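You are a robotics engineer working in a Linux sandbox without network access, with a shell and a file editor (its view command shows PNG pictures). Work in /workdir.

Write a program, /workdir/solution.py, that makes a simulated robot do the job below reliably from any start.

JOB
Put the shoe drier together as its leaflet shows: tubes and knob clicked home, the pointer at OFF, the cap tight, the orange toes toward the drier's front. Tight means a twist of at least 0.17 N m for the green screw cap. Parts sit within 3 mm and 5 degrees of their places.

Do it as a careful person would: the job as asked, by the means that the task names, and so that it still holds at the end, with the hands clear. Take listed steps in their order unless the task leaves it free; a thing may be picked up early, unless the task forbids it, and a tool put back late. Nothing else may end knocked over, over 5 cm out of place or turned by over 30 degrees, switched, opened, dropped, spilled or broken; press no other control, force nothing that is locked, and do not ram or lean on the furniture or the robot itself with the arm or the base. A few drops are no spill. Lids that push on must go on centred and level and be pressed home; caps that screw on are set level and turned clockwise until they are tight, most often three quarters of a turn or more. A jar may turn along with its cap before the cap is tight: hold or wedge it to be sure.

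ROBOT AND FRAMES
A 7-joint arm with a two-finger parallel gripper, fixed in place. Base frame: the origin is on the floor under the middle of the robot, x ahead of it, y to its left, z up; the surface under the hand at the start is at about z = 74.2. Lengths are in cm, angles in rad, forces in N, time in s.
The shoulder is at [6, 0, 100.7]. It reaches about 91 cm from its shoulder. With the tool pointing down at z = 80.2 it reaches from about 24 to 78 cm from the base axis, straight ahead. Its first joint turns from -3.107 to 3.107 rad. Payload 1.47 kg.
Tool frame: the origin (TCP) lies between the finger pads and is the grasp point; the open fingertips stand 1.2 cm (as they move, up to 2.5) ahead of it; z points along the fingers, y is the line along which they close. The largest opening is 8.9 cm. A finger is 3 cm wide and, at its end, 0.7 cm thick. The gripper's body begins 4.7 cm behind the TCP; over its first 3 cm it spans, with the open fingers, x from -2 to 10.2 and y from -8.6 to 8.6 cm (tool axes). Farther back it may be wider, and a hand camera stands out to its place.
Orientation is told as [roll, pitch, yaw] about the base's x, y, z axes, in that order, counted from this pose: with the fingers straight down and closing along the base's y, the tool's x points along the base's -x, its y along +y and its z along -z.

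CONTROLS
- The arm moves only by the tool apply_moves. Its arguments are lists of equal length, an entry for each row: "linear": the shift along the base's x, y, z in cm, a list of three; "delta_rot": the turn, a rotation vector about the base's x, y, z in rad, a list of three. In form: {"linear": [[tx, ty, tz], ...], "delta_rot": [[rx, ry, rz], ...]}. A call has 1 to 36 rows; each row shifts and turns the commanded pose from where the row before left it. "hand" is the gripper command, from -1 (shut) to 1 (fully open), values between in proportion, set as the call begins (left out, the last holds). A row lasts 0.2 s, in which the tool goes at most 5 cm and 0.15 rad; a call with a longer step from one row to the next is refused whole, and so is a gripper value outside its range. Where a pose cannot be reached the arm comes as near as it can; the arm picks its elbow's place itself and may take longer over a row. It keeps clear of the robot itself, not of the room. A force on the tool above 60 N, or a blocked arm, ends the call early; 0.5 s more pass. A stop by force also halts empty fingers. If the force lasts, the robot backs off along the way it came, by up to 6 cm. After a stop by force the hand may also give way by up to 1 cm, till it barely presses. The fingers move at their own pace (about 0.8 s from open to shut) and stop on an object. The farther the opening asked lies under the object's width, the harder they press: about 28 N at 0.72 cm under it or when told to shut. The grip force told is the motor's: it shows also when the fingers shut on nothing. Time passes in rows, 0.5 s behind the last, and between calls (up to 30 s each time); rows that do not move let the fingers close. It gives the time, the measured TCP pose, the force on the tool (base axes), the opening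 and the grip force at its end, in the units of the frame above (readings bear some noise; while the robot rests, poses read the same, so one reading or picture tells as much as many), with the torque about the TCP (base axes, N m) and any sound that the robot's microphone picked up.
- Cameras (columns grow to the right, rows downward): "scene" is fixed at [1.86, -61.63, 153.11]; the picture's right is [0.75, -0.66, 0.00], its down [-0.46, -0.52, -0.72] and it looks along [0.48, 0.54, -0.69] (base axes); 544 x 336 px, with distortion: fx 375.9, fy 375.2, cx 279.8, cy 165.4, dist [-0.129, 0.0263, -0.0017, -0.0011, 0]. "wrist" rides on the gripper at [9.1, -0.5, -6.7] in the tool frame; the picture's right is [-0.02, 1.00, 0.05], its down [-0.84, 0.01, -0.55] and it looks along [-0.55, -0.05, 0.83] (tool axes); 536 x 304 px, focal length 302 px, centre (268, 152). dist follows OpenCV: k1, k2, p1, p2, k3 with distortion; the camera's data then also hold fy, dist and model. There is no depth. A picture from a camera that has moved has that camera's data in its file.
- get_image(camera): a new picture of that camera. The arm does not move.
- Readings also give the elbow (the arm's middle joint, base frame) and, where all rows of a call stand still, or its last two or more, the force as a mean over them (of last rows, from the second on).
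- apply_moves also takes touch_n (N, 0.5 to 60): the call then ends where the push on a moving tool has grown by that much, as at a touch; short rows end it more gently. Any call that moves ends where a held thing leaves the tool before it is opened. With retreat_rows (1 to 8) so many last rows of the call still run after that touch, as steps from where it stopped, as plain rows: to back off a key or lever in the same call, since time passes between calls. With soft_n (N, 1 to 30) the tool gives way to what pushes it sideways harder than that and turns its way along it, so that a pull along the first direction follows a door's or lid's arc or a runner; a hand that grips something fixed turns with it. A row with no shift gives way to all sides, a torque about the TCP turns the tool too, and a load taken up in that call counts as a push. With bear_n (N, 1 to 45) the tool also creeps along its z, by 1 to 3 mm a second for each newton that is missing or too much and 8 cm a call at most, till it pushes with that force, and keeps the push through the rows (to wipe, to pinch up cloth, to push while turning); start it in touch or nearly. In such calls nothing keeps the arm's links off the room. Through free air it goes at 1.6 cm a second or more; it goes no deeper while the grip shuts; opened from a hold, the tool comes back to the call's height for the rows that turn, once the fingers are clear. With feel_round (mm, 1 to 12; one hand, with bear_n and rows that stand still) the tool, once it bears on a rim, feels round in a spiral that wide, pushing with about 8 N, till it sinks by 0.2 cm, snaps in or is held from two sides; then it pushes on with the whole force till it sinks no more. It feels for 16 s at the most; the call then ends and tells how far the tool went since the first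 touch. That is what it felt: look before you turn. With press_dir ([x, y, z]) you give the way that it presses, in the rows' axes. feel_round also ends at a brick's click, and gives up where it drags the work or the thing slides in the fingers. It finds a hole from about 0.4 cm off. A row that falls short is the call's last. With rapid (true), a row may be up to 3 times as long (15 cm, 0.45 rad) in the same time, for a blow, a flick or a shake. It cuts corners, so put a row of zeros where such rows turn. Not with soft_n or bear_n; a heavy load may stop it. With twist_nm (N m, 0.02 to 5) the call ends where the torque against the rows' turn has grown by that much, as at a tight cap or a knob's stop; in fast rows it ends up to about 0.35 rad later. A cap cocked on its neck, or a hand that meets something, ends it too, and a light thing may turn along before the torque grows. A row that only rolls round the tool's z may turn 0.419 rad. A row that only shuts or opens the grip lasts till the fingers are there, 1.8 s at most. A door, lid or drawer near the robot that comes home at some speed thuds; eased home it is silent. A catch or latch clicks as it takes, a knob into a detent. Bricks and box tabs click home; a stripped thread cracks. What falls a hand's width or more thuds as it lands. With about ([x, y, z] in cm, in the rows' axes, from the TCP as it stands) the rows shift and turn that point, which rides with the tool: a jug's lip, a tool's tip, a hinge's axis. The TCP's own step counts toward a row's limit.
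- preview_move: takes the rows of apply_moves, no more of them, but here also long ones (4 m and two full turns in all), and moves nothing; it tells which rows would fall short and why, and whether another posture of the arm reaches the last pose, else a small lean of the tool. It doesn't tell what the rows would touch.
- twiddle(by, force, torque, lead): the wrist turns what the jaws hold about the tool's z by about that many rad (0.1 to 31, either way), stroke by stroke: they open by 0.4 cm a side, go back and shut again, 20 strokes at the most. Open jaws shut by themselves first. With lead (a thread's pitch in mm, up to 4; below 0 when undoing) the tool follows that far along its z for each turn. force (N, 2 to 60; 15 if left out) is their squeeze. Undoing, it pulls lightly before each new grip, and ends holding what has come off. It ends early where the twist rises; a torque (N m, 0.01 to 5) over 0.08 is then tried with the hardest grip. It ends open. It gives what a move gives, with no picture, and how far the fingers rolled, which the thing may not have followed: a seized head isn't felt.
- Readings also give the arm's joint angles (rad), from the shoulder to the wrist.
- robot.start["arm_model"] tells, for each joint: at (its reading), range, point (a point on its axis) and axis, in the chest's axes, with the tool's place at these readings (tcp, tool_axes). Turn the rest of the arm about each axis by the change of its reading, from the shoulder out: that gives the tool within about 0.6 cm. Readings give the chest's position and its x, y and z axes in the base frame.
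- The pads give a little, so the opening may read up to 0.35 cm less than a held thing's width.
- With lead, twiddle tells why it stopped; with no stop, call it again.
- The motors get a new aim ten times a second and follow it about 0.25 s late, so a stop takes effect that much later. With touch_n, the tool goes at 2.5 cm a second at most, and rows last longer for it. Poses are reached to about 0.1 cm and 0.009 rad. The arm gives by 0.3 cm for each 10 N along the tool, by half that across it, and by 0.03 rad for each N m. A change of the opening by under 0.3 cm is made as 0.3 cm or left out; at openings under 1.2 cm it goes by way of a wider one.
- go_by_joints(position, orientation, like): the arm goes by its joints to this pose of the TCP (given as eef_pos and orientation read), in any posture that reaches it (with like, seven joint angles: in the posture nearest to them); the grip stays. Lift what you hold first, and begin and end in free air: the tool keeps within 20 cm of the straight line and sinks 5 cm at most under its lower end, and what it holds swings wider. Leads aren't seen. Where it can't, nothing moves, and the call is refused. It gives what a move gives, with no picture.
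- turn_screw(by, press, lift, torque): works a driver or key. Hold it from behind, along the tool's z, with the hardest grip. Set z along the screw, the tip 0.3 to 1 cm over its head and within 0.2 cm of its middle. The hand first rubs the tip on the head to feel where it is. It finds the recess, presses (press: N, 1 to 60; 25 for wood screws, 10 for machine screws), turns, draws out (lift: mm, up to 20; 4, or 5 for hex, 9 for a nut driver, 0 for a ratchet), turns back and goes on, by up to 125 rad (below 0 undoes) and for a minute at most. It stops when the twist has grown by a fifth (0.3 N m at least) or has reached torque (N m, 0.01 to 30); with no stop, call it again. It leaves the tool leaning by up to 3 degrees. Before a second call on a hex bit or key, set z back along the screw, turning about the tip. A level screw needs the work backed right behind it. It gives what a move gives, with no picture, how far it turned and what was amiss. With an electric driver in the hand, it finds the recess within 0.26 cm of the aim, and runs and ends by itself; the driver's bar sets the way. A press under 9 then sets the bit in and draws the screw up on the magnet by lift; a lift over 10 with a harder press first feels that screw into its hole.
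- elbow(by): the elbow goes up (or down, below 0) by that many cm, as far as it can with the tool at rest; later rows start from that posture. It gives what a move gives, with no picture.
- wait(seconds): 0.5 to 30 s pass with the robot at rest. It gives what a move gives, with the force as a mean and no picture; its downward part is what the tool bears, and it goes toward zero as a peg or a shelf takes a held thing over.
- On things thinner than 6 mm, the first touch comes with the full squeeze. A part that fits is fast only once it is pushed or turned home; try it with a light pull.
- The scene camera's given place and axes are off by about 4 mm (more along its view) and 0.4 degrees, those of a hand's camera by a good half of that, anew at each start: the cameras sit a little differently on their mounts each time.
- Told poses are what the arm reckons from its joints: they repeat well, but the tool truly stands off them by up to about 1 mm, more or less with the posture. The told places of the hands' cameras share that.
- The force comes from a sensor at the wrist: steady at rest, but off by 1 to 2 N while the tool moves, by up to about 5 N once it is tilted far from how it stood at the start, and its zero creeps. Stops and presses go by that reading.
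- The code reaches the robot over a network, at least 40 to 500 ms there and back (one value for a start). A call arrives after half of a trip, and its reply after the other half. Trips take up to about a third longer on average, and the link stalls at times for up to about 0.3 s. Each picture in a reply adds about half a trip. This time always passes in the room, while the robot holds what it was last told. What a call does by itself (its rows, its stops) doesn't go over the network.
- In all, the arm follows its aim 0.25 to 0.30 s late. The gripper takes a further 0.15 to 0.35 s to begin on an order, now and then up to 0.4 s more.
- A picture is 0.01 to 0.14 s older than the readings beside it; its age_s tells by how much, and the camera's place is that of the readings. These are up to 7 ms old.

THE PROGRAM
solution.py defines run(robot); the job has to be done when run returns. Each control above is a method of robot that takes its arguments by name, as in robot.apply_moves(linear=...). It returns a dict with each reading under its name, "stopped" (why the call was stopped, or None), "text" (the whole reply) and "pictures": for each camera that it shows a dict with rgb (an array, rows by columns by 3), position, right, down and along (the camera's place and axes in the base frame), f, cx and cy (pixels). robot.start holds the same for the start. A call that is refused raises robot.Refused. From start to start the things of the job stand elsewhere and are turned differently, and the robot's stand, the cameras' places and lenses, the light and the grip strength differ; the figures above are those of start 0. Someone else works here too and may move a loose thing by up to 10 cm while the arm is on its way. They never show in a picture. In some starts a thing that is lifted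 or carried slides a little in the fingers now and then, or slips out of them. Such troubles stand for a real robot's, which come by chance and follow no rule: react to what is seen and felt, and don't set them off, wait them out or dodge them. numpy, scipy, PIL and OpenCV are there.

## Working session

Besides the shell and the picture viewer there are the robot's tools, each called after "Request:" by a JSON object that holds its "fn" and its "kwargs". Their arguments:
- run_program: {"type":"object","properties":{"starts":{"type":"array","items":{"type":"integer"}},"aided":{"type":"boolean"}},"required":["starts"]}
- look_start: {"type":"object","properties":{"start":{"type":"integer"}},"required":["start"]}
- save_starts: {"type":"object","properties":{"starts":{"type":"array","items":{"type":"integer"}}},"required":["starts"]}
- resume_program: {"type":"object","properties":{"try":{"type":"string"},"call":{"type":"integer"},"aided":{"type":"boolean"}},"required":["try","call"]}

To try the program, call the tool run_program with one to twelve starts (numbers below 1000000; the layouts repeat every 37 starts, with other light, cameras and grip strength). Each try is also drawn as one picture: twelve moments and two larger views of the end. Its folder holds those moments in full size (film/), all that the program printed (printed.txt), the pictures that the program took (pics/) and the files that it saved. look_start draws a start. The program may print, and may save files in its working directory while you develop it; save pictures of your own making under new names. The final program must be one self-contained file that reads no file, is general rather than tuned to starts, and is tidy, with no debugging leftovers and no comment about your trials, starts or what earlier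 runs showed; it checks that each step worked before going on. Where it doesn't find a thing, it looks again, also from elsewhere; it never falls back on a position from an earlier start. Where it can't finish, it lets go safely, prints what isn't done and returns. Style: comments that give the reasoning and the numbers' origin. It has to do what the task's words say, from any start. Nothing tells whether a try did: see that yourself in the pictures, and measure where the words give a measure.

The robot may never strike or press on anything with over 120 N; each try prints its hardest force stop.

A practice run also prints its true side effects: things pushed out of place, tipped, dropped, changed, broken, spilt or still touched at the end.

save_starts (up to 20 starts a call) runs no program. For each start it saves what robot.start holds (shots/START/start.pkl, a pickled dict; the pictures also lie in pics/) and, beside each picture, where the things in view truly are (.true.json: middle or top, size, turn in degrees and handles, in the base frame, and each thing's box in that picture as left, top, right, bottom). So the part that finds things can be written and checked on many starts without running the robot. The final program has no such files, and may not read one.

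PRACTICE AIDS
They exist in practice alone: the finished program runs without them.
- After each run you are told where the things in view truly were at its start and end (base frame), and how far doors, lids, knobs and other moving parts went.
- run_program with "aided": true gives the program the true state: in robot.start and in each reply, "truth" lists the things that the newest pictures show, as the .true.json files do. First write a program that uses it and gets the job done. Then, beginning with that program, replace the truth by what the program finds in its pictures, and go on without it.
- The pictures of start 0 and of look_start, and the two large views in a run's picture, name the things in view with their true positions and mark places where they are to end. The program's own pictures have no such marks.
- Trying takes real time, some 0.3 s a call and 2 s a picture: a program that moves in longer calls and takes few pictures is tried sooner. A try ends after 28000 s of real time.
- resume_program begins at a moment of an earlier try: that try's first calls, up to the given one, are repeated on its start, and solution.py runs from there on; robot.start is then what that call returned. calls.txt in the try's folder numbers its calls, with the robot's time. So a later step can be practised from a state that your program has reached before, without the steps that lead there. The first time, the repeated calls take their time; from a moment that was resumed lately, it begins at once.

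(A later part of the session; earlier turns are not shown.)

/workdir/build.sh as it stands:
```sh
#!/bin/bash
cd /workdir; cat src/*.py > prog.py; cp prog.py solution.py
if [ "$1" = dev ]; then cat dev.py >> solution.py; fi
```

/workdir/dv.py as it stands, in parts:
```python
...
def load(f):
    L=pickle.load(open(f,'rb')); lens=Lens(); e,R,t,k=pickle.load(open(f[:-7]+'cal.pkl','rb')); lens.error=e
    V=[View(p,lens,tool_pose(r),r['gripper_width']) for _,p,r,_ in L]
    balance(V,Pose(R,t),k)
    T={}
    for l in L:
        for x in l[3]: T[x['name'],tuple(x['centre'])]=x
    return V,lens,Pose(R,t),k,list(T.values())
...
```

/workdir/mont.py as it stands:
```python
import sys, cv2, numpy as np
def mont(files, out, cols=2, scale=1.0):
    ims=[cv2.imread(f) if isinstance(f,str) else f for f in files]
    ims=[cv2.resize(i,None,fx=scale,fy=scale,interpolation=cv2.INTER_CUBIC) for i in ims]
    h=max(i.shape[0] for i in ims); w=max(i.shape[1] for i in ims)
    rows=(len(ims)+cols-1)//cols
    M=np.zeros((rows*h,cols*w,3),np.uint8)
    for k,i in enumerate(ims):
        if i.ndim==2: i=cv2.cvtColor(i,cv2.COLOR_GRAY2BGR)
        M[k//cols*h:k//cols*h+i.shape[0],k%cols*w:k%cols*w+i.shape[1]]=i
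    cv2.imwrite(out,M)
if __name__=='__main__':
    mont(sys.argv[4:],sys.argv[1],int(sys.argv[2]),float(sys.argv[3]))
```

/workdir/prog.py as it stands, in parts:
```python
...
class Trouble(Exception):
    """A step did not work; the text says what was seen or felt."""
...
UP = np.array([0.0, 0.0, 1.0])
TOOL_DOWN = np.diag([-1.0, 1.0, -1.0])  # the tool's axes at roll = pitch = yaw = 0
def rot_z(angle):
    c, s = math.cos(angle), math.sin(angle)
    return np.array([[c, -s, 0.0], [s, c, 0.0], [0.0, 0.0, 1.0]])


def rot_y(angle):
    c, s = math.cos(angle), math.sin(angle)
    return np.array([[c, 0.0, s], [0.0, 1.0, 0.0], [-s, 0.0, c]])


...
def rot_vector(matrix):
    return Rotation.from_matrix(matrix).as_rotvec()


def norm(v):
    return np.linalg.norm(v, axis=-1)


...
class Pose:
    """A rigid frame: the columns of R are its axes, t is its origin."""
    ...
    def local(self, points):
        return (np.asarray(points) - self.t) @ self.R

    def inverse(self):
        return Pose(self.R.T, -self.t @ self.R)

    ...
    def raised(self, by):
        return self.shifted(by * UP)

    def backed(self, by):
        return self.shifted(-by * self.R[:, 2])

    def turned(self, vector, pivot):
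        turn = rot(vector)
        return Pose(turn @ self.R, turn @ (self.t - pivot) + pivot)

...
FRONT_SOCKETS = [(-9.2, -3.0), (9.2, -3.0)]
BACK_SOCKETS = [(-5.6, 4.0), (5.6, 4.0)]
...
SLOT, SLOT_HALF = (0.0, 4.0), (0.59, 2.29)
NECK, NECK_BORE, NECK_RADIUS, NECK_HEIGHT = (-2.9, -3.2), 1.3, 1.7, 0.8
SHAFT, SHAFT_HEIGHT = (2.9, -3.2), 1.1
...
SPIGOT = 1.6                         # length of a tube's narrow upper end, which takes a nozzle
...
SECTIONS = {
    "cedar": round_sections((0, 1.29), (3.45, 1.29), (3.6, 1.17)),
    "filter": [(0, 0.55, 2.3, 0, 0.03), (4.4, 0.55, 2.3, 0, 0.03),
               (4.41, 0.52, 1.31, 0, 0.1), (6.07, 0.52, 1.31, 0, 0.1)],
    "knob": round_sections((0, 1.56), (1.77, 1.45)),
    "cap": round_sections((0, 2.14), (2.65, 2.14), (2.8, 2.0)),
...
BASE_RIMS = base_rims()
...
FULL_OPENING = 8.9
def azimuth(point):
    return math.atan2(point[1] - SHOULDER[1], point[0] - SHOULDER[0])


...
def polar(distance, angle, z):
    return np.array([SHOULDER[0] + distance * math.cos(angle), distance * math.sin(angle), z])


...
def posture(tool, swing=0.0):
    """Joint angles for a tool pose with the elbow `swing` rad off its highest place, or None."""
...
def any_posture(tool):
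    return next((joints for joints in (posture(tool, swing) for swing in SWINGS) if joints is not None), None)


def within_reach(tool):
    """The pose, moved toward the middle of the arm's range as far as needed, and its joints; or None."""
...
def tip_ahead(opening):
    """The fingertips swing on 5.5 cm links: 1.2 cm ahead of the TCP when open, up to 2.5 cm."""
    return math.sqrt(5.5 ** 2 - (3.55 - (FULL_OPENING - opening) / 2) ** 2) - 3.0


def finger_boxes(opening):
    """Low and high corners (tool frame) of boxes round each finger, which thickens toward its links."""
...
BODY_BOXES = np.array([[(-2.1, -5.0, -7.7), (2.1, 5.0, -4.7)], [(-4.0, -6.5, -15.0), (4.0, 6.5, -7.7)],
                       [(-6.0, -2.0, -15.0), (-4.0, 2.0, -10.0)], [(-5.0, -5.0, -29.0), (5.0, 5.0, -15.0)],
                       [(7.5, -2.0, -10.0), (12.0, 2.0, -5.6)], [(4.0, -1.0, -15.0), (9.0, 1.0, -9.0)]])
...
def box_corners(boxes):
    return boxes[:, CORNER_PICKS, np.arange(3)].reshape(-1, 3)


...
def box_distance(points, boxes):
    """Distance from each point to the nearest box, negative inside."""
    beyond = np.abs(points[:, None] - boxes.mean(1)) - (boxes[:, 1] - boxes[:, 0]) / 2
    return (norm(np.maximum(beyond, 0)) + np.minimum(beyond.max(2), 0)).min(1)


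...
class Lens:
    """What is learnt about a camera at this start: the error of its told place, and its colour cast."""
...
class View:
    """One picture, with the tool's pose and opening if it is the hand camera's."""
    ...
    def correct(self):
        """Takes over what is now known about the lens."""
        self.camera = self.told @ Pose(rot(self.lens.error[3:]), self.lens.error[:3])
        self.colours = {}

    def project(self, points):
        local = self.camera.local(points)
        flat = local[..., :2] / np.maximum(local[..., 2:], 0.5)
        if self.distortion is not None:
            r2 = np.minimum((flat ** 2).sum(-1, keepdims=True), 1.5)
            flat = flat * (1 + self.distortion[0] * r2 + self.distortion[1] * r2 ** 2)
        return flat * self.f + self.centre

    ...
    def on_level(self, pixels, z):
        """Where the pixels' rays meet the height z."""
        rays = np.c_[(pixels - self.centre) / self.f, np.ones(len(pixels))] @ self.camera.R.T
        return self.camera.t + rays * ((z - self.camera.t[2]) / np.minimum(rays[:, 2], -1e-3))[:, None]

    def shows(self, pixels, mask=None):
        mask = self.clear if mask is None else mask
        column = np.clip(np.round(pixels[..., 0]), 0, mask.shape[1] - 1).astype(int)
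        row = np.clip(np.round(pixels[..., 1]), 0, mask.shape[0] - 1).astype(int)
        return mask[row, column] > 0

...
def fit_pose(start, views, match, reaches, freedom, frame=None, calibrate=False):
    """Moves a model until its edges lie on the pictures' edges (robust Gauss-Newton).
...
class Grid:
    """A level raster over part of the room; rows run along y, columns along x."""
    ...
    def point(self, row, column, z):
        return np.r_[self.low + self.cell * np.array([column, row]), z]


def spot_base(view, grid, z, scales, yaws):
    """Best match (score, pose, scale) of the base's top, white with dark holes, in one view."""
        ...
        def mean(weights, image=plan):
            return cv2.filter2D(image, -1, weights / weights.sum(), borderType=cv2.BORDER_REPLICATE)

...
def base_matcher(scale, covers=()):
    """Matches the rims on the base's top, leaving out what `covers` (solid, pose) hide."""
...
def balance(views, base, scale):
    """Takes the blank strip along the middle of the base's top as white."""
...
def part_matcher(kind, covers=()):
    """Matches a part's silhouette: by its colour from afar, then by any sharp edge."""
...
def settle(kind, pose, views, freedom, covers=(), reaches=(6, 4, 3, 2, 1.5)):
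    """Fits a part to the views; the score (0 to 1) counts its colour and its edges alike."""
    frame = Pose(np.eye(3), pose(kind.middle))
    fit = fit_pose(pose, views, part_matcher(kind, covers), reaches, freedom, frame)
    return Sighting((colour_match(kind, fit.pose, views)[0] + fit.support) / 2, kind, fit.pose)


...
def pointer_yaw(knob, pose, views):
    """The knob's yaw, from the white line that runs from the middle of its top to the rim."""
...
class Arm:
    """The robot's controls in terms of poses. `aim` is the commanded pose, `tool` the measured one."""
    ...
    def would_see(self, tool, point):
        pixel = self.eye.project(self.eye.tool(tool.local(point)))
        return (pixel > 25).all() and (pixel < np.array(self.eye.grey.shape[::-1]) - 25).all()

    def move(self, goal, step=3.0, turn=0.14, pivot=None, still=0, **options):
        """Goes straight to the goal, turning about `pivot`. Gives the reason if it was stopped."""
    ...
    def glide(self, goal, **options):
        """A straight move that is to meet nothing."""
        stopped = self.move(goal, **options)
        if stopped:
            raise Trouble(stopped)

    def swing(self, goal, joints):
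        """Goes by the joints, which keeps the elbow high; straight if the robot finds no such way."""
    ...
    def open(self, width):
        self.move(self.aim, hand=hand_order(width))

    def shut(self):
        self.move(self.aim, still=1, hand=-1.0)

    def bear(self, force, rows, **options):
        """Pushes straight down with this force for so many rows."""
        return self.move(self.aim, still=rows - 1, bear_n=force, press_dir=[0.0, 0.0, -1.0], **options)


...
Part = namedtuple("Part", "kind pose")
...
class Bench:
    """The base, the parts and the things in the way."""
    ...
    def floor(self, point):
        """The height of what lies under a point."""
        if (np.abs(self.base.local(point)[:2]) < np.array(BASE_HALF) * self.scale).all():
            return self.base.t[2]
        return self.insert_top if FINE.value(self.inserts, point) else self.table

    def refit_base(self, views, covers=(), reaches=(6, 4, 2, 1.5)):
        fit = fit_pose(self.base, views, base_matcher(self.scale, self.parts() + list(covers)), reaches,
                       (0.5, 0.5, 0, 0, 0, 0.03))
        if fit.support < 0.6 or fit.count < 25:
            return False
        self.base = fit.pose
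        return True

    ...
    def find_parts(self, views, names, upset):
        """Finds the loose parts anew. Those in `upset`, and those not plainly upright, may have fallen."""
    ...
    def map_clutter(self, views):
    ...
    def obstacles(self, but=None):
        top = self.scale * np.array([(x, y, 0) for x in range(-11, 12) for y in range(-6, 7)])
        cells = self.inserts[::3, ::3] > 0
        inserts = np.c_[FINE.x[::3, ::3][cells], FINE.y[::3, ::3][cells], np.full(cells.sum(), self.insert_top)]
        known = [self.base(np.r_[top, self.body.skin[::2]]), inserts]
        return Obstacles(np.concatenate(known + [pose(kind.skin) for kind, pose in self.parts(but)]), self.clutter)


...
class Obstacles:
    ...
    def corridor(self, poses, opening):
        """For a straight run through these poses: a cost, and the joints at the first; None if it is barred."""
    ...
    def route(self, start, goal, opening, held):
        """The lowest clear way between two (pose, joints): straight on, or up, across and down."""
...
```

View /workdir/v/a.png

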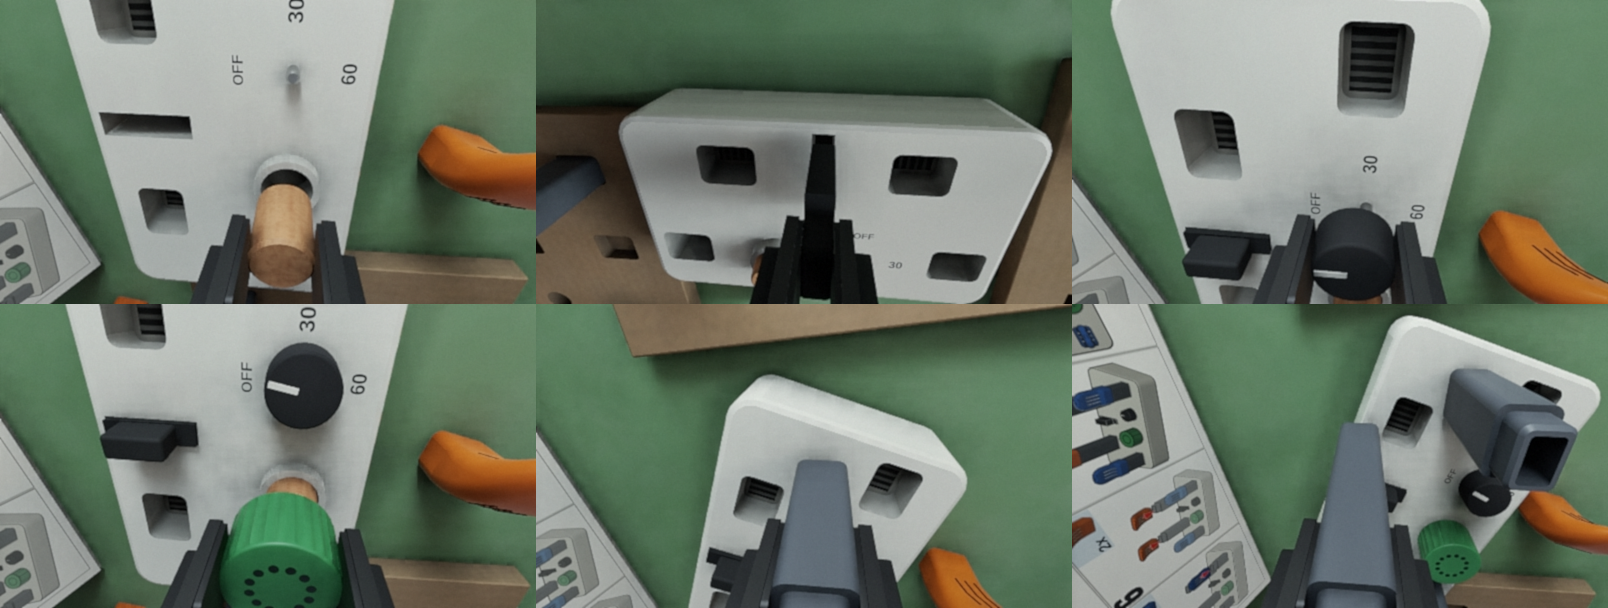

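```bash
cd /workdir && grep -n "knob" runs/006_start9/solution.py | cut -c1-250; cat > src/80_grasps.py <<'E'
# ---------------------------------------------------------------------------------------------
# The leaflet's steps, and choosing grasps for them
# ---------------------------------------------------------------------------------------------

# Heights of the part's foot over the base's top: where it first meets its seat, and when it is home.
Step = namedtuple("Step", "name place mouth home")
SOCKET_DEPTH = 2.4


def nozzle_step(name, place, tube):
    top = SECTIONS[tube][-1][0] - SOCKET_DEPTH
    return Step(name, place, top, top - SPIGOT)


STEPS = ([Step("cedar", NECK, NECK_HEIGHT, -1.45), Step("filter", SLOT, 0, -4.0),
          Step("knob", SHAFT, SHAFT_HEIGHT, 0.08), Step("cap", NECK, NECK_HEIGHT, 0)]
         + [Step("short tube", place, 0, -SOCKET_DEPTH) for place in FRONT_SOCKETS]
         + [Step("long tube", place, 0, -SOCKET_DEPTH) for place in BACK_SOCKETS]
         + [nozzle_step("blue nozzle", place, "short tube") for place in FRONT_SOCKETS]
         + [nozzle_step("orange nozzle", place, "long tube") for place in BACK_SOCKETS])

# Ways to hold each part, the best first: the axis along which the fingers close, the y and z of the
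# point that lies between the pads, and how far the fingertips reach past that point.
GRIPS = {
    "cedar": [("any", 0, 3.1, 0.6), ("any", 0, 2.2, 1.0)],
    "filter": [("x", 0, 5.4, 0.8), ("y", 0, 5.4, 0.8), ("y", 0, 3.2, 1.2)],
    "knob": [("any", 0, 1.05, 0.6)],
    "cap": [("any", 0, 1.8, 0.8)],
    "short tube": [("y", 0, 5.8, 1.4), ("x", 0, 5.8, 1.4)],
    "long tube": [("y", 0, 10.8, 1.4), ("x", 0, 10.8, 1.4)],
    "blue nozzle": [("y", 0, 5.2, 1.6), ("x", 0, 5.2, 1.6)],
    "orange nozzle": [("x", -1.0, 5.8, 1.6), ("y", 0, 1.3, 0.8)],
}
# Under this height on the part the fingers would meet the base, the neck or the tube when it is home.
LOWEST_FINGER = {"cedar": 2.45, "filter": 4.3, "knob": 0.4, "cap": 0.6, "short tube": 2.9, "long tube": 2.9,
                 "blue nozzle": 0.3, "orange nozzle": 0.3}
HOVER = 0.7   # cm between a part and its seat for the last look
PLAY = 1.8    # cm by which the fingers open wider than the part

# `hold` is the tool's pose in the part's frame; `back` is the way along the fingers that frees the part.
Grasp = namedtuple("Grasp", "cost hold lean width opening back")
Plan = namedtuple("Plan", "cost part grasp pick_joints goal")


def fingertips(hold, width):
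    return hold(box_corners(finger_boxes(width)[[0, 4]]))


def grasps(part, scale, floor):
    """The ways to take a part as it lies on its floor, the simplest first."""
    kind, pose = part
    fallen = pose.tilt > 0.3
    found = []
    for rank, (axis, y, z, past) in enumerate(GRIPS[kind.name]):
        level = math.atan2(pose.R[2, 1], pose.R[2, 0]) if abs(pose.R[2, 2]) < 0.9 else 0.0
        yaws = {"y": [0, math.pi], "x": [math.pi / 2, -math.pi / 2], "any": level + np.radians(range(0, 360, 30))}
        pads = [(0, past * scale), (0.8, 0.6), (-0.8, 0.6), (1.2, 0.3), (-1.2, 0.3)]
        for yaw, lean in itertools.product(yaws[axis], np.radians(np.arange(-180, 180, 7.5))):
            axes = rot_z(yaw) @ rot_y(lean) @ TOOL_DOWN
            slant = math.acos(min(1.0, -(pose.R @ axes)[2, 2]))
            if slant > 1.1 or abs((pose.R @ axes)[2, 1]) > 0.35:
                continue
            for order, (aside, depth) in enumerate(pads):
                tips = Pose(axes, scale * np.array([0, y, z]) + axes @ [aside, 0, depth])
                skin = tips.local(kind.skin)
                between = skin[(np.abs(skin[:, 0]) < 1.5) & (skin[:, 2] < 0.05)]
                if len(between) < 4:
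                    continue
                width = 2 * np.abs(between[between[:, 2] > -3.8, 1]).max(initial=0.5)
                opening = min(FULL_OPENING, 2 * np.abs(between[:, 1]).max() + PLAY)
                hold = tips.backed(tip_ahead(width))
                low = (pose @ hold)(box_corners(np.r_[finger_boxes(width), finger_boxes(opening), BODY_BOXES]))[:, 2]
                if low.min() > floor + 0.12 and box_distance(hold.local(kind.skin), BODY_BOXES).min() > 0.3:
                    cost = 2 * rank + 1.5 * ((order + 1) // 2) + (slant if fallen else 4 * slant)
                    found.append(Grasp(cost, hold, lean, width, opening, 1.2 - between[:, 2].min()))
    return sorted(found, key=lambda grasp: grasp.cost)


def choose(options, obstacles, part, goals, joints):
    """The cheapest Plan whose grasp is free at the part and at one of the goals, or None.

    goals(grasp) gives (cost, pose of the part, height from which it comes down).
    """
    best = None
    for grasp in options:
        if best and grasp.cost > best.cost:
            break
        targets = goals(grasp)
        tool = part.pose @ grasp.hold
        pick = targets and obstacles.corridor([tool.backed(grasp.back + 1), tool, tool.raised(3)], grasp.opening)
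        for extra, goal, drop in targets if pick else ():
            cost = grasp.cost + pick[0] + extra + 0.1 * abs(pick[1][6] - joints[6])
            tool = goal @ grasp.hold
            if best and cost > best.cost:
                continue
            place = obstacles.corridor([tool.raised(drop), tool, tool.backed(grasp.back)], grasp.width + 0.9)
            if place:
                cost += place[0] + 0.1 * abs(pick[1][6] - place[1][6])
                if best is None or cost < best.cost:
                    best = Plan(cost, part, grasp, pick[1], goal)
    return best


E
cat > src/90_job.py <<'E'
# ---------------------------------------------------------------------------------------------
# The job
# ---------------------------------------------------------------------------------------------

SURVEY_HEIGHT = 122.0  # of the camera; the fingertips then pass 6 cm over the tallest thing
# Rings of the survey: the camera's distance from the shoulder, its outward pitch, and azimuths (degrees).
RINGS = [(72, 0.0, (-50, -30, -10, 10, 30, 50)), (56, 0.0, (56, 28, 0, -28, -56)), (43, -0.15, (-52, -18, 18, 52))]
WIDER_RINGS = [(64, 0.1, (-80, -60, -40, -20, 0, 20, 40, 60, 80)), (48, -0.1, (75, 45, 15, -15, -45, -75))]
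TIGHT = 0.28  # N m; the job asks for 0.17, and the wrist's reading is off by some 0.05


class Job:
    def __init__(self, robot):
        self.robot, self.arm = robot, Arm(robot)
        self.bench = None
        self.todo = list(STEPS)
        self.held = None    # a Part, in the tool's frame
        self.grasp = None
        self.upset = set()  # kinds of which one may have fallen

    # ----- Looking round -----

    def survey(self, heading, rings=RINGS):
        """Overlapping pictures from above, over a sector round the heading."""
        arm = self.arm
        mount = arm.eye.tool.inverse() @ arm.eye.told
        pitch = math.atan2(-mount.R[0, 2], mount.R[2, 2])
        side = 1 if azimuth(arm.tool.t) < heading else -1
        views = []
        for distance, outward, angles in rings:
            for angle in heading + side * np.radians(angles):
                axes = rot_z(angle + math.pi) @ rot_y(pitch + outward) @ TOOL_DOWN
                views += self.view_from(Pose(axes, polar(distance, angle, SURVEY_HEIGHT) - axes @ mount.t))
        return views

    def view_from(self, tool):
        """A list with the picture from this high pose or from near it; empty if there is no such posture."""
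        stop = within_reach(tool)
        if stop is None:
            return []
        if self.arm.tool.t[2] < 107:
            self.arm.swing(*within_reach(self.arm.aim.raised(110 - self.arm.aim.t[2])))
        self.arm.swing(*stop)
        return [self.arm.look()]

    def circle(self, point, turns=(-2.3, -0.8, 0.8, 2.3)):
        """Pictures of a place from all sides."""
        views = []
        for turn in turns:
            axes = rot_z(azimuth(point) + math.pi + turn) @ TOOL_DOWN
            views += self.view_from(Pose(axes, np.r_[point[:2], 108] + 6 * axes[:, 0]))
        return views

    def find_base(self):
        """Finds the base, and on it the kit's scale and the hand camera's errors. Gives the views taken."""
        scales, yaws = (0.94, 1.0, 1.06), np.radians(np.arange(0, 360, 6))
        scene = View(self.robot.get_image(camera="scene")["pictures"]["scene"], Lens())
        guess = spot_base(scene, Grid((15, -75), (85, 75), 0.5), 80, [1.0], yaws)[1].t
        views = []
        for heading, rings in ((azimuth(guess), RINGS), (0.0, WIDER_RINGS)):
            views += self.survey(heading, rings)
            spotted = []
            for view in sorted(views, key=lambda v: norm(v.camera.t - guess)):
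                middle = view.on_level(view.centre[None], 80)[0]
                spotted.append((*spot_base(view, Grid(middle - 36, middle + 36, 0.4), 80, scales, yaws), view))
                if spotted[-1][0] > 0.45 and len(spotted) > 1:
                    break
            _, pose, scale, view = max(spotted, key=lambda s: s[0])
            freedom = (2, 2, 2, 0, 0, 0.1)
            fit = fit_pose(pose, [view], base_matcher(scale), (8, 5, 3), freedom)
            views += self.circle(fit.pose.t)
            showing = [v for v in views if v.shows(v.project(fit.pose(BASE_RIMS[0] * scale))).mean() > 0.6] or [view]
            for reaches in ((12, 10, 8, 6, 4, 3), (6, 4, 3, 2), (2, 1.5, 1.5)):
                fit = fit_pose(fit.pose, showing, base_matcher(scale), reaches, freedom, calibrate=True)
                scale *= fit.growth
            if fit.support > 0.8:
                balance(views, fit.pose, scale)
                self.bench = Bench(fit.pose, scale)
                return views
            self.arm.lens.error[:] = 0
            for view in views:
                view.correct()
        raise Trouble("the drier's base is not to be seen")

    def take_stock(self, views):
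        """Finds the loose parts and the clutter; looks from more places if a part is missing."""
        bench, names = self.bench, [step.name for step in self.todo]
        bench.find_parts(views, names, self.upset)
        if len(bench.loose) < len(names):
            views = views + self.survey(azimuth(bench.base.t), WIDER_RINGS)
            bench.find_parts(views, names, self.upset)
        bench.map_clutter(views)

    # ----- Fetching a part -----

    def travel(self, goal, joints=None):
        arm = self.arm
        joints = any_posture(goal) if joints is None else joints
        if joints is None:
            raise Trouble("the place is out of reach")
        for stop in self.bench.obstacles().route((arm.aim, arm.joints), (goal, joints), arm.opening, self.held):
            arm.swing(*stop)

    def seat(self, step, height):
        """The pose, in the base's frame, of the step's part with its foot at this height."""
        return Pose(np.eye(3), self.bench.scale * np.r_[step.place, height])

    def plan_fitting(self, step, part):
        bench, kind = self.bench, part.kind
        home = bench.base @ self.seat(step, step.home)
        drop = (step.mouth - step.home) * bench.scale + HOVER
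        turns = [0] if not kind.two_way else range(0, 360, 30 if kind.round else 180)
        rims = bench.base(BASE_RIMS[0][::8] * bench.scale)

        def goals(grasp):
            if (abs(grasp.lean) > (0.01 if kind.round else 0.8)
                    or fingertips(grasp.hold, grasp.width)[:, 2].min() < LOWEST_FINGER[kind.name] * bench.scale):
                return []
            found = []
            for goal in (home.turned(turn * UP, home.t) for turn in np.radians(turns)):
                over = goal.raised(drop)
                if self.arm.would_see(over @ grasp.hold, over.t):
                    seen = np.mean([self.arm.would_see(over @ grasp.hold, point) for point in rims])
                    found.append((3 * max(0.0, 0.7 - seen), goal, drop))
            return found

        options = grasps(part, bench.scale, bench.floor(part.pose(kind.middle)))
        return choose(options, bench.obstacles(but=part), part, goals, self.arm.joints)

    def refit_loose(self, part, views):
        """The part's pose from a close look, or None if it is no longer there."""
        bench, (kind, pose) = self.bench, part
        packed = pose.tilt < 0.01 and bench.floor(pose.t) == bench.insert_top
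        covers = bench.parts(but=part)
        score, _, pose = settle(bench.packed[kind.name] if packed else kind, pose, views,
                                (0.3, 0.3, 0, 0, 0, 0.05), covers, (8, 5, 3, 2, 1.5))
        note("refit", kind.name, score, pose.t - part.pose.t)
        if score < 0.5 or norm(pose.t - part.pose.t) > 0.7:
            return None
        if kind.round and pose.tilt < 0.3:
            pose = Pose(rot_z(pointer_yaw(kind, pose, views) if kind.name == "knob" else part.pose.yaw), pose.t)
        return pose

    def pick(self, plan):
        arm, bench, (kind, _), grasp = self.arm, self.bench, plan.part, plan.grasp
        self.travel((plan.part.pose @ grasp.hold).backed(grasp.back + 1), plan.pick_joints)
        arm.open(grasp.opening)
        pose = self.refit_loose(plan.part, [arm.look()])
        if pose is None:
            raise Trouble(f"the {kind.name} is no longer where it was seen")
        tool = pose @ grasp.hold
        arm.glide(tool.backed(grasp.back))
        arm.glide(tool, step=0.5, touch_n=6)
        arm.shut()
        bench.loose = [part for part in bench.loose if part is not plan.part]
        self.held, self.grasp = Part(kind, arm.tool.inverse() @ pose), grasp
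        note("grip", arm.opening, grasp.width)
        if abs(arm.opening - grasp.width) > 0.5:
            raise Trouble(f"the fingers did not close on the {kind.name} as planned")
        arm.glide(tool.raised(3), step=1.0)

    # ----- Fitting it -----

    def refit_held(self, views):
        """Measures how the part sits between the fingers; it may have slid or swivelled on the pads."""
        kind, tool = self.held.kind, views[-1].tool
        fit = fit_pose(tool @ self.held.pose, views[-1:], part_matcher(kind), (12, 8, 5, 3, 2, 1.5),
                       (0.2, 0.1, 0.03, 0.02, 0.03, 0.03 * (not kind.round)), tool.backed(-1))
        new = tool.inverse() @ fit.pose
        note("held", fit.support, fit.count, new.t - self.held.pose.t, rot_vector(new.R @ self.held.pose.R.T), fit.spread)
        if fit.support < 0.4:
            raise Trouble(f"the {kind.name} is not seen in the fingers")
        self.held = Part(kind, new)

    def line_up(self, step, goal):
        """Brings the held part just over its seat, by pictures that show the two together."""
        arm, bench = self.arm, self.bench
        turn = Pose(bench.base.R.T @ goal.R, np.zeros(3))

        def wanted():
            return (bench.base @ self.seat(step, step.mouth) @ turn).raised(HOVER) @ self.held.pose.inverse()

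        high = wanted().raised(2.5)
        self.travel(high if any_posture(high) is not None else wanted())
        for look in range(4):
            view = arm.look()
            self.refit_held([view])
            before = bench.base
            ok = bench.refit_base([view], [(self.held.kind, arm.tool @ self.held.pose)])
            miss = norm(wanted()(self.held.pose.t) - arm.tool(self.held.pose.t))
            note("base", ok, bench.base.t - before.t, bench.base.yaw - before.yaw, "miss", miss)
            if look and miss < 0.03:
                break
            arm.glide(wanted() @ arm.tool.inverse() @ arm.aim, step=1.0, still=1)

    def foot_height(self):
        return ((self.arm.tool @ self.held.pose).t[2] - self.bench.base.t[2]) / self.bench.scale

    def insert(self, step):
        arm, scale = self.arm, self.bench.scale
        arm.move(arm.aim.raised(-(self.foot_height() - step.home) * scale - 1.5), step=0.25, touch_n=5)
        note("down", self.foot_height(), step.mouth, step.home)
        if self.foot_height() > step.mouth - 0.2:
            arm.bear(10, 6, feel_round=2.5)
            note("feel", self.foot_height())
        if "tube" in step.name or step.name == "knob":
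            for force in (15, 30, 45):
                clicks = arm.clicks
                arm.bear(force, 8)
                note("bear", force, self.foot_height(), arm.clicks - clicks)
                if arm.clicks > clicks:
                    break
        elif step.name == "cap":
            self.screw()
        else:
            arm.bear(12, 6)
            note("bear", self.foot_height())
        arm.bear(1, 5)

    def screw(self):
        arm = self.arm
        axis = (arm.tool @ self.held.pose).t
        width = arm.opening
        for stroke in range(8):
            room = 1.7 - arm.joints[6]
            if room > 0.3:
                arm.bear(12, 4)
                stopped = arm.move(arm.aim.turned(-min(room, 3.1) * UP, axis), pivot=axis, bear_n=12, twist_nm=TIGHT)
                note("stroke", self.foot_height(), stopped)
                if stopped:
                    break
                arm.bear(1, 4)
            arm.open(width + 0.9)
            arm.move(arm.aim.turned(min(3.1, arm.joints[6] + 1.5) * UP, axis), pivot=axis)
            arm.shut()

    def let_go(self):
        arm = self.arm
        part = Part(self.held.kind, arm.tool @ self.held.pose)
        arm.open(arm.opening + 0.9)
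        self.held = None
        arm.glide(arm.aim.backed(self.grasp.back), step=1.0)
        return part

    def install(self, step):
        bench = self.bench
        parts = [part for part in bench.loose if part.kind.name == step.name]
        if not parts:
            raise Trouble(f"no {step.name} is to be seen")
        plans = [plan for plan in (self.plan_fitting(step, part) for part in parts) if plan]
        if not plans:
            raise Trouble(f"no way to take the {step.name}")
        plan = min(plans, key=lambda p: p.cost)
        note("PLAN", step.name, plan.cost, plan.grasp.cost, np.degrees(plan.grasp.lean))
        self.pick(plan)
        self.line_up(step, plan.goal)
        self.insert(step)
        kind, pose = self.let_go()
        bench.fitted.append(Part(kind, Pose(rot_z(round((bench.base.inverse() @ plan.goal).yaw / math.pi) * math.pi),
                                            self.seat(step, step.home).t)))
        self.arm.open(6)
        view = self.arm.look()
        before = bench.base
        note("after", bench.refit_base([view]), bench.base.t - before.t, bench.base.yaw - before.yaw)

    def work(self):
        views = self.find_base()
        self.take_stock(views)
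        bench = self.bench
        bench.loose = [Part(k, Pose(rot_z(pointer_yaw(k, p, views)), p.t)) if k.name == "knob" else Part(k, p)
                       for k, p in bench.loose]
        note("found", len(bench.loose), bench.scale)
        while self.todo:
            try:
                self.install(self.todo[0])
            except Trouble as trouble:
                print(self.todo[0].name, trouble)
                note("TROUBLE", trouble)
                if self.held:
                    self.let_go()
            self.todo.pop(0)


def note(*words):
    pass


def run(robot):
    Job(robot).work()
E
cat > dev.py <<'E'


# ======== dev hooks ========
import pickle as _pk, traceback as _tb, time as _tm
np.set_printoptions(precision=3, suppress=True, linewidth=220)
_LOG = []; _TXT = []; _ST = {}
_SKIP = ('time','eef_pos','orientation','wrist_force','torque','gripper_width','grasp_force','joint angles','elbow','chest position','chest axes',"joints allow a turn about the tool's z of",'mean force','stopped')
def note(*w):
    _TXT.append('# ' + ' '.join('%.3f' % x if isinstance(x, (float, np.floating)) else str(x) for x in w))
class _Spy:
    def __init__(s, r): s._r = r; s.start = r.start; s.Refused = r.Refused; s.last = r.start; s.n = 0
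    def __getattr__(s, name):
        def call(**kw):
            try: r = getattr(s._r, name)(**kw)
            except s._r.Refused as e:
                _TXT.append('# REFUSED %s %s %s' % (name, e, kw if name != 'apply_moves' else '')); raise
            s.n += 1
            if name == 'get_image':
                j = _ST.get('job'); b = j and j.bench
                p = dict(r['pictures'][kw['camera']]); p['rgb'] = cv2.imencode('.png', p['rgb'])[1]
                _LOG.append(dict(n=s.n, pic=p, reading={k: v for k, v in s.last.items() if k not in ('pictures', 'truth')}, truth=r.get('truth'),
                                 held=j and j.held and (j.held.kind.name, j.held.pose.R, j.held.pose.t), base=b and (b.base.R, b.base.t, b.scale),
                                 parts=b and [(k.name, q.R, q.t) for k, q in b.parts()], lens=j and (j.arm.lens.error.copy(), j.arm.lens.gain.copy())))
                _TXT.append('  %d look[%d]' % (s.n, len(_LOG) - 1))
            elif 'eef_pos' in r:
                s.last = r
                ex = [l for l in r['text'].split('\n') if l.split(':')[0] not in _SKIP]
                _TXT.append('  %d %s %s t=%s p=%s o=%s F=%s mF=%s T=%s w=%s j7=%s ez=%s %s %s' % (s.n, name[:5], {k: v for k, v in kw.items() if np.ndim(v) == 0}, r['time'], r['eef_pos'], r['orientation'], r['wrist_force'], r.get('mean force'), r['torque'], r['gripper_width'], r['joint angles'][6], r['elbow'][2], (r['stopped'] or '')[:110], ex or ''))
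            return r
        return call
_run = run; _init = Job.__init__
def _i(self, robot):
    _init(self, robot); _ST['job'] = self
Job.__init__ = _i
def run(robot):
    t0 = _tm.process_time()
    try: _run(_Spy(robot))
    except Exception: print(_tb.format_exc()[-700:]); _TXT.append(_tb.format_exc())
    note('cpu', _tm.process_time() - t0)
    open('trace.txt', 'w').write('\n'.join(_TXT) + '\n'); _pk.dump(_LOG, open('log.pkl', 'wb'))
E
./build.sh dev; python3 -m pyflakes solution.py 2>&1 | head; cat > t5.py <<'E'
from dv import *
import prog
class A: pass
for f in sorted(glob.glob('runs/007*/log.pkl')):
    V,lens,B,k,T=load(f); t0=time.time()
    j=Job.__new__(Job); j.arm=Arm.__new__(Arm); j.arm.eye=V[0]; j.arm.joints=posture(V[-1].tool); j.bench=b=Bench(B,k); j.todo=list(STEPS)
    b.find_parts(V,[s.name for s in STEPS],set()); b.map_clutter(V); o=[len(b.loose),len(b.clutter),round(time.time()-t0)]
    b.loose = [Part(k_, Pose(rot_z(pointer_yaw(k_, p, V)), p.t)) if k_.name == "knob" else Part(k_, p) for k_, p in b.loose]
    for st in STEPS:
        parts=[p for p in b.loose if p.kind.name==st.name]
        P=[p for p in (j.plan_fitting(st,p) for p in parts) if p]
        if P:
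            p=min(P,key=lambda p:p.cost); b.loose=[x for x in b.loose if x is not p.part]
            a=(p.part.pose@p.grasp.hold).raised(3); g=(p.goal@p.grasp.hold).raised((st.mouth-st.home)*k+3)
            if any_posture(g) is None: g=g.raised(-2.3)
            try: r=b.obstacles().route((a,any_posture(a)),(g,any_posture(g)),p.grasp.width,Part(p.part.kind,p.grasp.hold.inverse())); r=round(max(x[0].t[2] for x in r))
            except Trouble: r='NOWAY'
            o.append('%s %.1f/%d z%s'%(st.name[:2],p.cost,np.degrees(p.grasp.lean),r))
        else:
            o.append(st.name[:2].upper()+'!!'); b.loose=[x for x in b.loose if x is not (parts or [0])[0]]
        b.fitted.append(Part(b.kinds[st.name],j.seat(st,st.home)))
    print(f[14:-8],*o,round(time.time()-t0))
E
python3 t5.py
```

```text
104:    d=pick(a,'knob',(32.5,-37),pi,.4,3.1); p=over(a,2.9,-3.2,1.1,pi,d,tag='knob'); down(a,p,1.4); feel(a,p); bear(a,p,25); bear(a,p,45); rel(a,3.2); rep(a,'knob',p)
python3.13: No module named pyflakesTraceback (most recent call last):
  File "/workdir/t5.py", line 7, in <module>
    b.find_parts(V,[s.name for s in STEPS],set()); b.map_clutter(V); o=[len(b.loose),len(b.clutter),round(time.time()-t0)]
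    ~~~~~~~~~~~~^^^^^^^^^^^^^^^^^^^^^^^^^^^^^^^^^
  File "/workdir/prog.py", line 1011, in find_parts
    found = [self.sight(name, spot, views, fallen)
             ~~~~~~~~~~^^^^^^^^^^^^^^^^^^^^^^^^^^^
  File "/workdir/prog.py", line 998, in sight
    covers = self.parts() + [(self.body, self.base)] * (floor < self.base.t[2])
                            ~~~~~~~~~~~~~~~~~~~~~~~~~^~~~~~~~~~~~~~~~~~~~~~~~~~
TypeError: can't multiply sequence by non-int of type 'numpy.bool'
```

```bash
cd /workdir && sed -i 's/self.parts() + \[(self.body, self.base)\] \* (floor < self.base.t\[2\])/self.parts() + ([(self.body, self.base)] if floor < self.base.t[2] else [])/' src/70_bench.py && ./build.sh dev && python3 t5.py
```

```text
0 12 6671 10 ce 0.4/0 z96 fi 1.6/0 z90 kn 2.8/0 z87 ca 0.4/0 z87 sh 0.2/0 z93 sh 0.8/0 z89 lo 0.1/0 z102 lo 0.4/0 z106 bl 0.1/0 z99 bl 8.8/45 z103 or 0.8/7 z128 or 2.2/22 z100 15
13 12 4461 10 ce 0.1/0 z90 fi 1.4/0 z95 kn 2.7/0 z96 ca 0.1/0 z92 sh 0.2/0 z91 sh 1.3/0 z103 lo 0.1/0 z104 lo 0.3/0 z96 bl 0.4/0 z97 bl 2.2/29 z97 or 0.2/0 z103 or 4.2/14 z107 14
19 12 4327 10 ce 0.4/0 z87 fi 1.6/0 z88 kn 2.9/0 z86 ca 0.4/0 z90 sh 1.0/0 z100 sh 1.8/14 z96 lo 0.2/0 z93 lo 0.3/0 z93 bl 0.7/0 z94 bl 1.0/0 z114 or 1.4/-7 z99 or 7.4/22 z128 15
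2 12 5341 33 ce 0.3/0 z89 fi 1.6/0 z91 kn 2.6/0 z88 ca 0.4/0 z92 sh 0.2/0 z98 sh 1.0/-7 z90 lo 0.1/0 z103 lo 0.4/0 z95 bl 0.1/0 z100 bl 0.4/0 z96 or 0.7/0 z101 or 0.9/0 z109 36
21 12 5788 10 ce 0.2/0 z96 fi 1.4/0 z93 kn 2.4/0 z86 ca 0.2/0 z90 sh 0.3/0 z93 sh 1.7/7 z101 lo 0.1/0 z102 lo 0.3/0 z102 bl 0.2/0 z95 bl 0.9/7 z99 or 0.1/0 z100 or 0.4/0 z100 14
24 12 4607 10 ce 0.1/0 z90 fi 1.4/0 z91 kn 2.4/0 z88 ca 0.1/0 z92 sh 0.1/0 z95 sh 0.5/0 z95 lo 0.1/0 z100 lo 1.4/14 z108 bl 0.1/0 z97 bl 6.5/37 z97 or 0.7/0 z102 or 2.1/22 z102 13
3 12 5015 36 ce 0.1/0 z88 fi 1.4/0 z90 kn 2.2/0 z87 ca 0.1/0 z91 sh 0.2/0 z94 sh 1.0/0 z90 lo 0.1/0 z95 lo 0.3/0 z107 bl 0.1/0 z100 bl 0.4/0 z104 or 0.3/0 z102 or 0.6/0 z110 39
34 12 4410 11 ce 0.3/0 z88 fi 1.7/0 z89 kn 2.7/0 z86 ca 0.4/0 z90 sh 0.6/0 z89 sh 1.3/7 z93 lo 0.1/0 z102 lo 0.4/0 z94 bl 0.1/0 z99 BL!! or 0.1/0 z100 or 1.2/0 z100 16
4 12 4943 17 ce 1.4/0 z89 fi 1.4/0 z90 kn 2.5/0 z95 ca 0.1/0 z91 sh 0.4/0 z102 sh 1.2/-7 z102 lo 0.1/0 z103 lo 0.1/0 z95 bl 0.4/0 z96 bl 0.2/0 z100 or 0.3/0 z102 or 4.4/29 z114 21
5 12 4159 10 ce 0.4/0 z88 fi 1.5/0 z89 kn 2.7/0 z86 ca 0.3/0 z90 sh 0.1/0 z89 sh 0.6/0 z93 lo 0.1/0 z98 lo 0.4/0 z94 bl 1.2/0 z106 bl 2.5/29 z98 or 0.2/0 z100 or 0.3/0 z100 13
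6 12 4453 42 CE!! fi 1.4/0 z90 kn 2.6/0 z88 ca 0.4/0 z92 sh 0.1/0 z94 sh 0.8/0 z90 lo 0.1/0 z99 lo 0.4/0 z103 bl 0.1/0 z100 bl 0.4/0 z96 or 0.3/0 z101 or 0.8/7 z109 46
8 12 5418 11 ce 0.1/0 z90 fi 2.0/0 z91 kn 2.4/0 z88 ca 0.1/0 z92 sh 0.1/0 z95 sh 1.0/-7 z95 lo 0.1/0 z104 lo 2.2/14 z112 bl 0.7/-7 z97 bl 3.0/-7 z105 or 0.2/0 z103 or 1.0/0 z103 14
```

Request:
{"fn": "run_program", "kwargs": {"starts": [2,21,13,24], "aided": true}}

```text
start 2: the program ran to its end; ended at 672 s after 379 calls; force stops 2, the hardest at 60 N; side effects: none; picture: runs/008_start2/film.png
truly, at the start (base frame, cm): shoe drier base middle [43.3, 39.4, 78.3], turned -82.0 degrees; orange shoe nozzle middle [13.5, 68.2, 79.0], turned 39.0 degrees; blue glove nozzle middle [32.7, 26.1, 78.7], turned 104.0 degrees; orange shoe nozzle middle [23.6, 31.7, 79.0], turned -26.0 degrees; blue glove nozzle middle [39.6, 0.3, 78.7], turned -70.0 degrees; air filter middle [48.0, 11.8, 78.6], turned 142.0 degrees; cedar scent block middle [7.7, 44.2, 76.7], turned 57.0 degrees; long air tube middle [30.9, 56.2, 82.4], turned -56.0 degrees; short air tube middle [25.6, 64.1, 80.0], turned -56.0 degrees; long air tube middle [65.8, 19.4, 82.4], turned -35.0 degrees; short air tube middle [58.2, 25.2, 80.0], turned -38.0 degrees; green screw cap middle [14.9, 45.2, 78.2], turned 5.0 degrees; black timer knob middle [54.6, 7.2, 77.7], turned -59.0 degrees; packing insert middle [56.7, 15.3, 75.9], turned -38.0 degrees
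truly, at the end (base frame, cm): shoe drier base middle [43.6, 39.1, 78.3], turned -82.0 degrees; orange shoe nozzle middle [46.0, 34.1, 82.6], turned 87.0 degrees; blue glove nozzle middle [42.1, 30.0, 84.4], turned 99.0 degrees; orange shoe nozzle middle [42.8, 43.0, 83.5], turned -76.0 degrees; blue glove nozzle middle [39.4, 47.2, 84.4], turned 99.0 degrees; air filter middle [46.9, 39.7, 82.0], turned 98.0 degrees; long air tube middle [52.0, 46.0, 80.0], turned -81.0 degrees; short air tube middle [43.1, 60.2, 76.2], turned 153.0 degrees; long air tube middle [53.0, 26.4, 78.1], turned 120.0 degrees; short air tube middle [44.1, 19.6, 77.3], turned 41.0 degrees; green screw cap middle [40.2, 41.4, 82.0], turned -177.0 degrees; black timer knob middle [40.9, 36.0, 81.6], turned -79.0 degrees; packing insert middle [56.7, 15.3, 75.9], turned -38.0 degrees; shoe drier leaflet middle [64.3, 61.3, 88.2], turned -55.0 degrees; packing insert middle [21.0, 55.2, 75.9], turned -56.0 degrees
truly, parts that move: card box left lid wing turns from 90 (shut) to 0 (open) degrees: 0 at the start, 0 to 0 on the way, 0 at the end; card box lid turns from 90 (shut) to 0 (open) degrees: 0 at the start, 0 to 0 on the way, 0 at the end; card box left back ear turns from 90 (shut) to 0 (open) degrees: 0 at the start, 0 to 0 on the way, 0 at the end; card box lid flap turns from 90 (shut) to 0 (open) degrees: 0 at the start, 0 to 0 on the way, 0 at the end

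start 21: the program ran to its end; ended at 677 s after 379 calls; force stops 2, the hardest at 60 N; side effects: none; picture: runs/008_start21/film.png
truly, at the start (base frame, cm): shoe drier base middle [53.9, 2.8, 76.7], turned -12.0 degrees; orange shoe nozzle middle [58.1, 47.9, 77.4], turned 53.0 degrees; blue glove nozzle middle [34.2, 1.0, 77.2], turned 101.0 degrees; orange shoe nozzle middle [44.4, 33.1, 78.2], turned -66.0 degrees; blue glove nozzle middle [49.6, 24.4, 78.0], turned -68.0 degrees; air filter middle [37.2, 29.9, 77.0], turned 114.0 degrees; cedar scent block middle [70.7, 30.6, 75.0], turned 84.0 degrees; long air tube middle [59.2, -18.3, 81.0], turned 101.0 degrees; short air tube middle [53.6, 37.2, 78.5], turned -67.0 degrees; long air tube middle [61.1, -28.2, 81.0], turned 101.0 degrees; short air tube middle [57.6, 28.0, 78.5], turned 114.0 degrees; green screw cap middle [41.4, -31.0, 76.6], turned -77.0 degrees; black timer knob middle [42.6, 21.4, 76.1], turned -5.0 degrees; packing insert middle [47.1, 28.8, 74.1], turned -66.0 degrees
truly, at the end (base frame, cm): shoe drier base middle [53.8, 2.8, 76.7], turned -12.0 degrees; orange shoe nozzle middle [58.8, 4.1, 81.4], turned 84.0 degrees; blue glove nozzle middle [62.5, -2.2, 83.2], turned -14.0 degrees; orange shoe nozzle middle [48.9, 6.7, 93.6], turned -12.0 degrees; blue glove nozzle middle [44.4, 1.7, 83.2], turned -12.0 degrees; air filter middle [54.7, 6.7, 78.2], turned -12.0 degrees; long air tube middle [63.9, 12.1, 74.9], turned 20.0 degrees; short air tube middle [31.0, 6.4, 74.5], turned -111.0 degrees; long air tube middle [49.2, 7.9, 83.8], turned 168.0 degrees; short air tube middle [71.8, -7.1, 74.5], turned -113.0 degrees; green screw cap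 middle [50.3, 0.2, 80.6], turned -135.0 degrees; black timer knob middle [56.0, -1.0, 80.1], turned -14.0 degrees; shoe drier leaflet middle [86.1, 3.0, 86.4], turned -88.0 degrees; packing insert middle [47.1, 28.8, 74.1], turned -66.0 degrees; packing insert middle [51.0, -25.0, 74.1], turned -79.0 degrees
truly, parts that move: card box lid flap turns from 90 (shut) to 0 (open) degrees: 0 at the start, 0 to 0 on the way, 0 at the end; card box left lid wing turns from 90 (shut) to 0 (open) degrees: 0 at the start, 0 to 0 on the way, 0 at the end; card box left back ear turns from 90 (shut) to 0 (open) degrees: 0 at the start, 0 to 0 on the way, 0 at the end

start 13: the program ran to its end; ended at 616 s after 367 calls; force stops 1, the hardest at 60 N; side effects: none; picture: runs/008_start13/film.png
truly, at the start (base frame, cm): shoe drier base middle [39.8, 42.1, 78.4], turned -26.0 degrees; orange shoe nozzle middle [24.0, 73.2, 79.1], turned 36.0 degrees; blue glove nozzle middle [6.1, 37.0, 78.8], turned -87.0 degrees; orange shoe nozzle middle [51.1, 18.3, 79.9], turned -22.0 degrees; blue glove nozzle middle [73.7, 31.9, 78.8], turned -90.0 degrees; air filter middle [48.1, 10.8, 78.6], turned 158.0 degrees; cedar scent block middle [16.4, 33.9, 76.5], turned 130.0 degrees; long air tube middle [64.6, 23.9, 82.8], turned -23.0 degrees; short air tube middle [23.7, 59.1, 80.2], turned 142.0 degrees; long air tube middle [55.0, 27.8, 82.8], turned 158.0 degrees; short air tube middle [15.5, 65.5, 80.2], turned -37.0 degrees; green screw cap middle [12.4, 41.9, 78.2], turned 152.0 degrees; black timer knob middle [56.9, 5.5, 77.7], turned 145.0 degrees; packing insert middle [56.2, 17.0, 75.7], turned -22.0 degrees; air freshener can middle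 [30.5, 22.6, 85.4], turned -48.0 degrees
truly, at the end (base frame, cm): shoe drier base middle [39.6, 42.1, 78.4], turned -25.0 degrees; orange shoe nozzle middle [51.2, 17.4, 78.2], turned -94.0 degrees; blue glove nozzle middle [23.5, 32.3, 75.8], turned 85.0 degrees; orange shoe nozzle middle [32.0, 43.4, 83.8], turned 24.0 degrees; blue glove nozzle middle [73.6, 31.9, 78.8], turned -91.0 degrees; air filter middle [41.4, 45.8, 79.9], turned 155.0 degrees; long air tube middle [46.7, 43.3, 85.7], turned -25.0 degrees; short air tube middle [54.6, 31.8, 78.5], turned 134.0 degrees; long air tube middle [43.5, 45.3, 88.2], turned -25.0 degrees; short air tube middle [21.1, 52.0, 78.5], turned 102.0 degrees; green screw cap middle [35.5, 40.3, 82.4], turned -16.0 degrees; black timer knob middle [40.9, 37.8, 81.8], turned -12.0 degrees; air freshener can middle [30.5, 22.6, 85.4], turned -48.0 degrees; shoe drier leaflet middle [55.5, 67.7, 87.9], turned -33.0 degrees; packing insert middle [56.2, 17.0, 75.7], turned -22.0 degrees; packing insert middle [13.8, 54.7, 75.7], turned -38.0 degrees
truly, parts that move: card box left lid wing turns from 90 (shut) to 0 (open) degrees: 0 at the start, 0 to 0 on the way, 0 at the end; card box left back ear turns from 90 (shut) to 0 (open) degrees: 0 at the start, 0 to 0 on the way, 0 at the end; card box lid flap turns from 90 (shut) to 0 (open) degrees: 0 at the start, 0 to 0 on the way, 0 at the end; card box lid turns from 90 (shut) to 0 (open) degrees: 0 at the start, 0 to 0 on the way, 0 at the end
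blue nozzle the fingers did not close on the blue nozzle as planned

start 24: the program ran to its end; ended at 579 s after 320 calls; force stops 0; side effects: none; picture: runs/008_start24/film.png
truly, at the start (base frame, cm): shoe drier base middle [39.9, 43.0, 78.1], turned -24.0 degrees; orange shoe nozzle middle [18.0, 34.9, 78.8], turned -166.0 degrees; blue glove nozzle middle [17.5, 58.0, 79.4], turned 156.0 degrees; orange shoe nozzle middle [69.1, 40.4, 78.8], turned -118.0 degrees; blue glove nozzle middle [77.6, 47.6, 78.6], turned -66.0 degrees; air filter middle [46.6, 15.9, 78.4], turned -39.0 degrees; cedar scent block middle [10.1, 39.1, 76.3], turned 167.0 degrees; long air tube middle [11.5, 70.6, 82.5], turned 156.0 degrees; short air tube middle [21.1, 66.4, 79.9], turned 156.0 degrees; long air tube middle [66.3, 23.8, 82.5], turned -39.0 degrees; short air tube middle [58.2, 30.3, 79.9], turned -39.0 degrees; green screw cap middle [12.3, 47.1, 77.9], turned -146.0 degrees; black timer knob middle [52.4, 8.4, 77.4], turned -29.0 degrees; packing insert middle [56.2, 19.5, 75.4], turned -39.0 degrees; packing insert middle [12.5, 59.7, 75.4], turned -24.0 degrees
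truly, at the end (base frame, cm): shoe drier base middle [39.7, 42.9, 78.1], turned -25.0 degrees; orange shoe nozzle middle [25.9, 50.2, 76.4], turned 165.0 degrees; blue glove nozzle middle [17.4, 58.2, 79.4], turned 156.0 degrees; orange shoe nozzle middle [46.2, 43.1, 95.6], turned -24.0 degrees; blue glove nozzle middle [77.6, 47.6, 78.6], turned -66.0 degrees; air filter middle [41.3, 46.2, 82.1], turned -25.0 degrees; long air tube middle [46.8, 44.2, 85.5], turned -25.0 degrees; short air tube middle [51.7, 34.9, 80.6], turned -25.0 degrees; long air tube middle [26.9, 66.4, 77.8], turned -169.0 degrees; short air tube middle [19.5, 51.6, 78.2], turned 156.0 degrees; green screw cap middle [35.5, 41.1, 82.1], turned 7.0 degrees; black timer knob middle [50.9, 15.1, 77.4], turned -51.0 degrees; packing insert middle [56.2, 19.5, 75.4], turned -39.0 degrees; shoe drier leaflet middle [55.0, 73.5, 87.6], turned -20.0 degrees
truly, parts that move: card box lid flap turns from 90 (shut) to 0 (open) degrees: 0 at the start, 0 to 0 on the way, 0 at the end; card box left lid wing turns from 90 (shut) to 0 (open) degrees: 0 at the start, 0 to 0 on the way, 0 at the end; card box left back ear turns from 90 (shut) to 0 (open) degrees: 0 at the start, 0 to 0 on the way, 0 at the end; card box lid turns from 90 (shut) to 0 (open) degrees: 0 at the start, 0 to 0 on the way, 0 at the end
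knob the knob is no longer where it was seen
blue nozzle stopped in row 12: the force on the tool changed by as much as was asked; the commanded pose now lies on the row's line, as far along as the tool got
blue nozzle stopped in row 12: the force on the tool changed by as much as was asked; the commanded pose now lies on the row's line, as far along as the tool got
```

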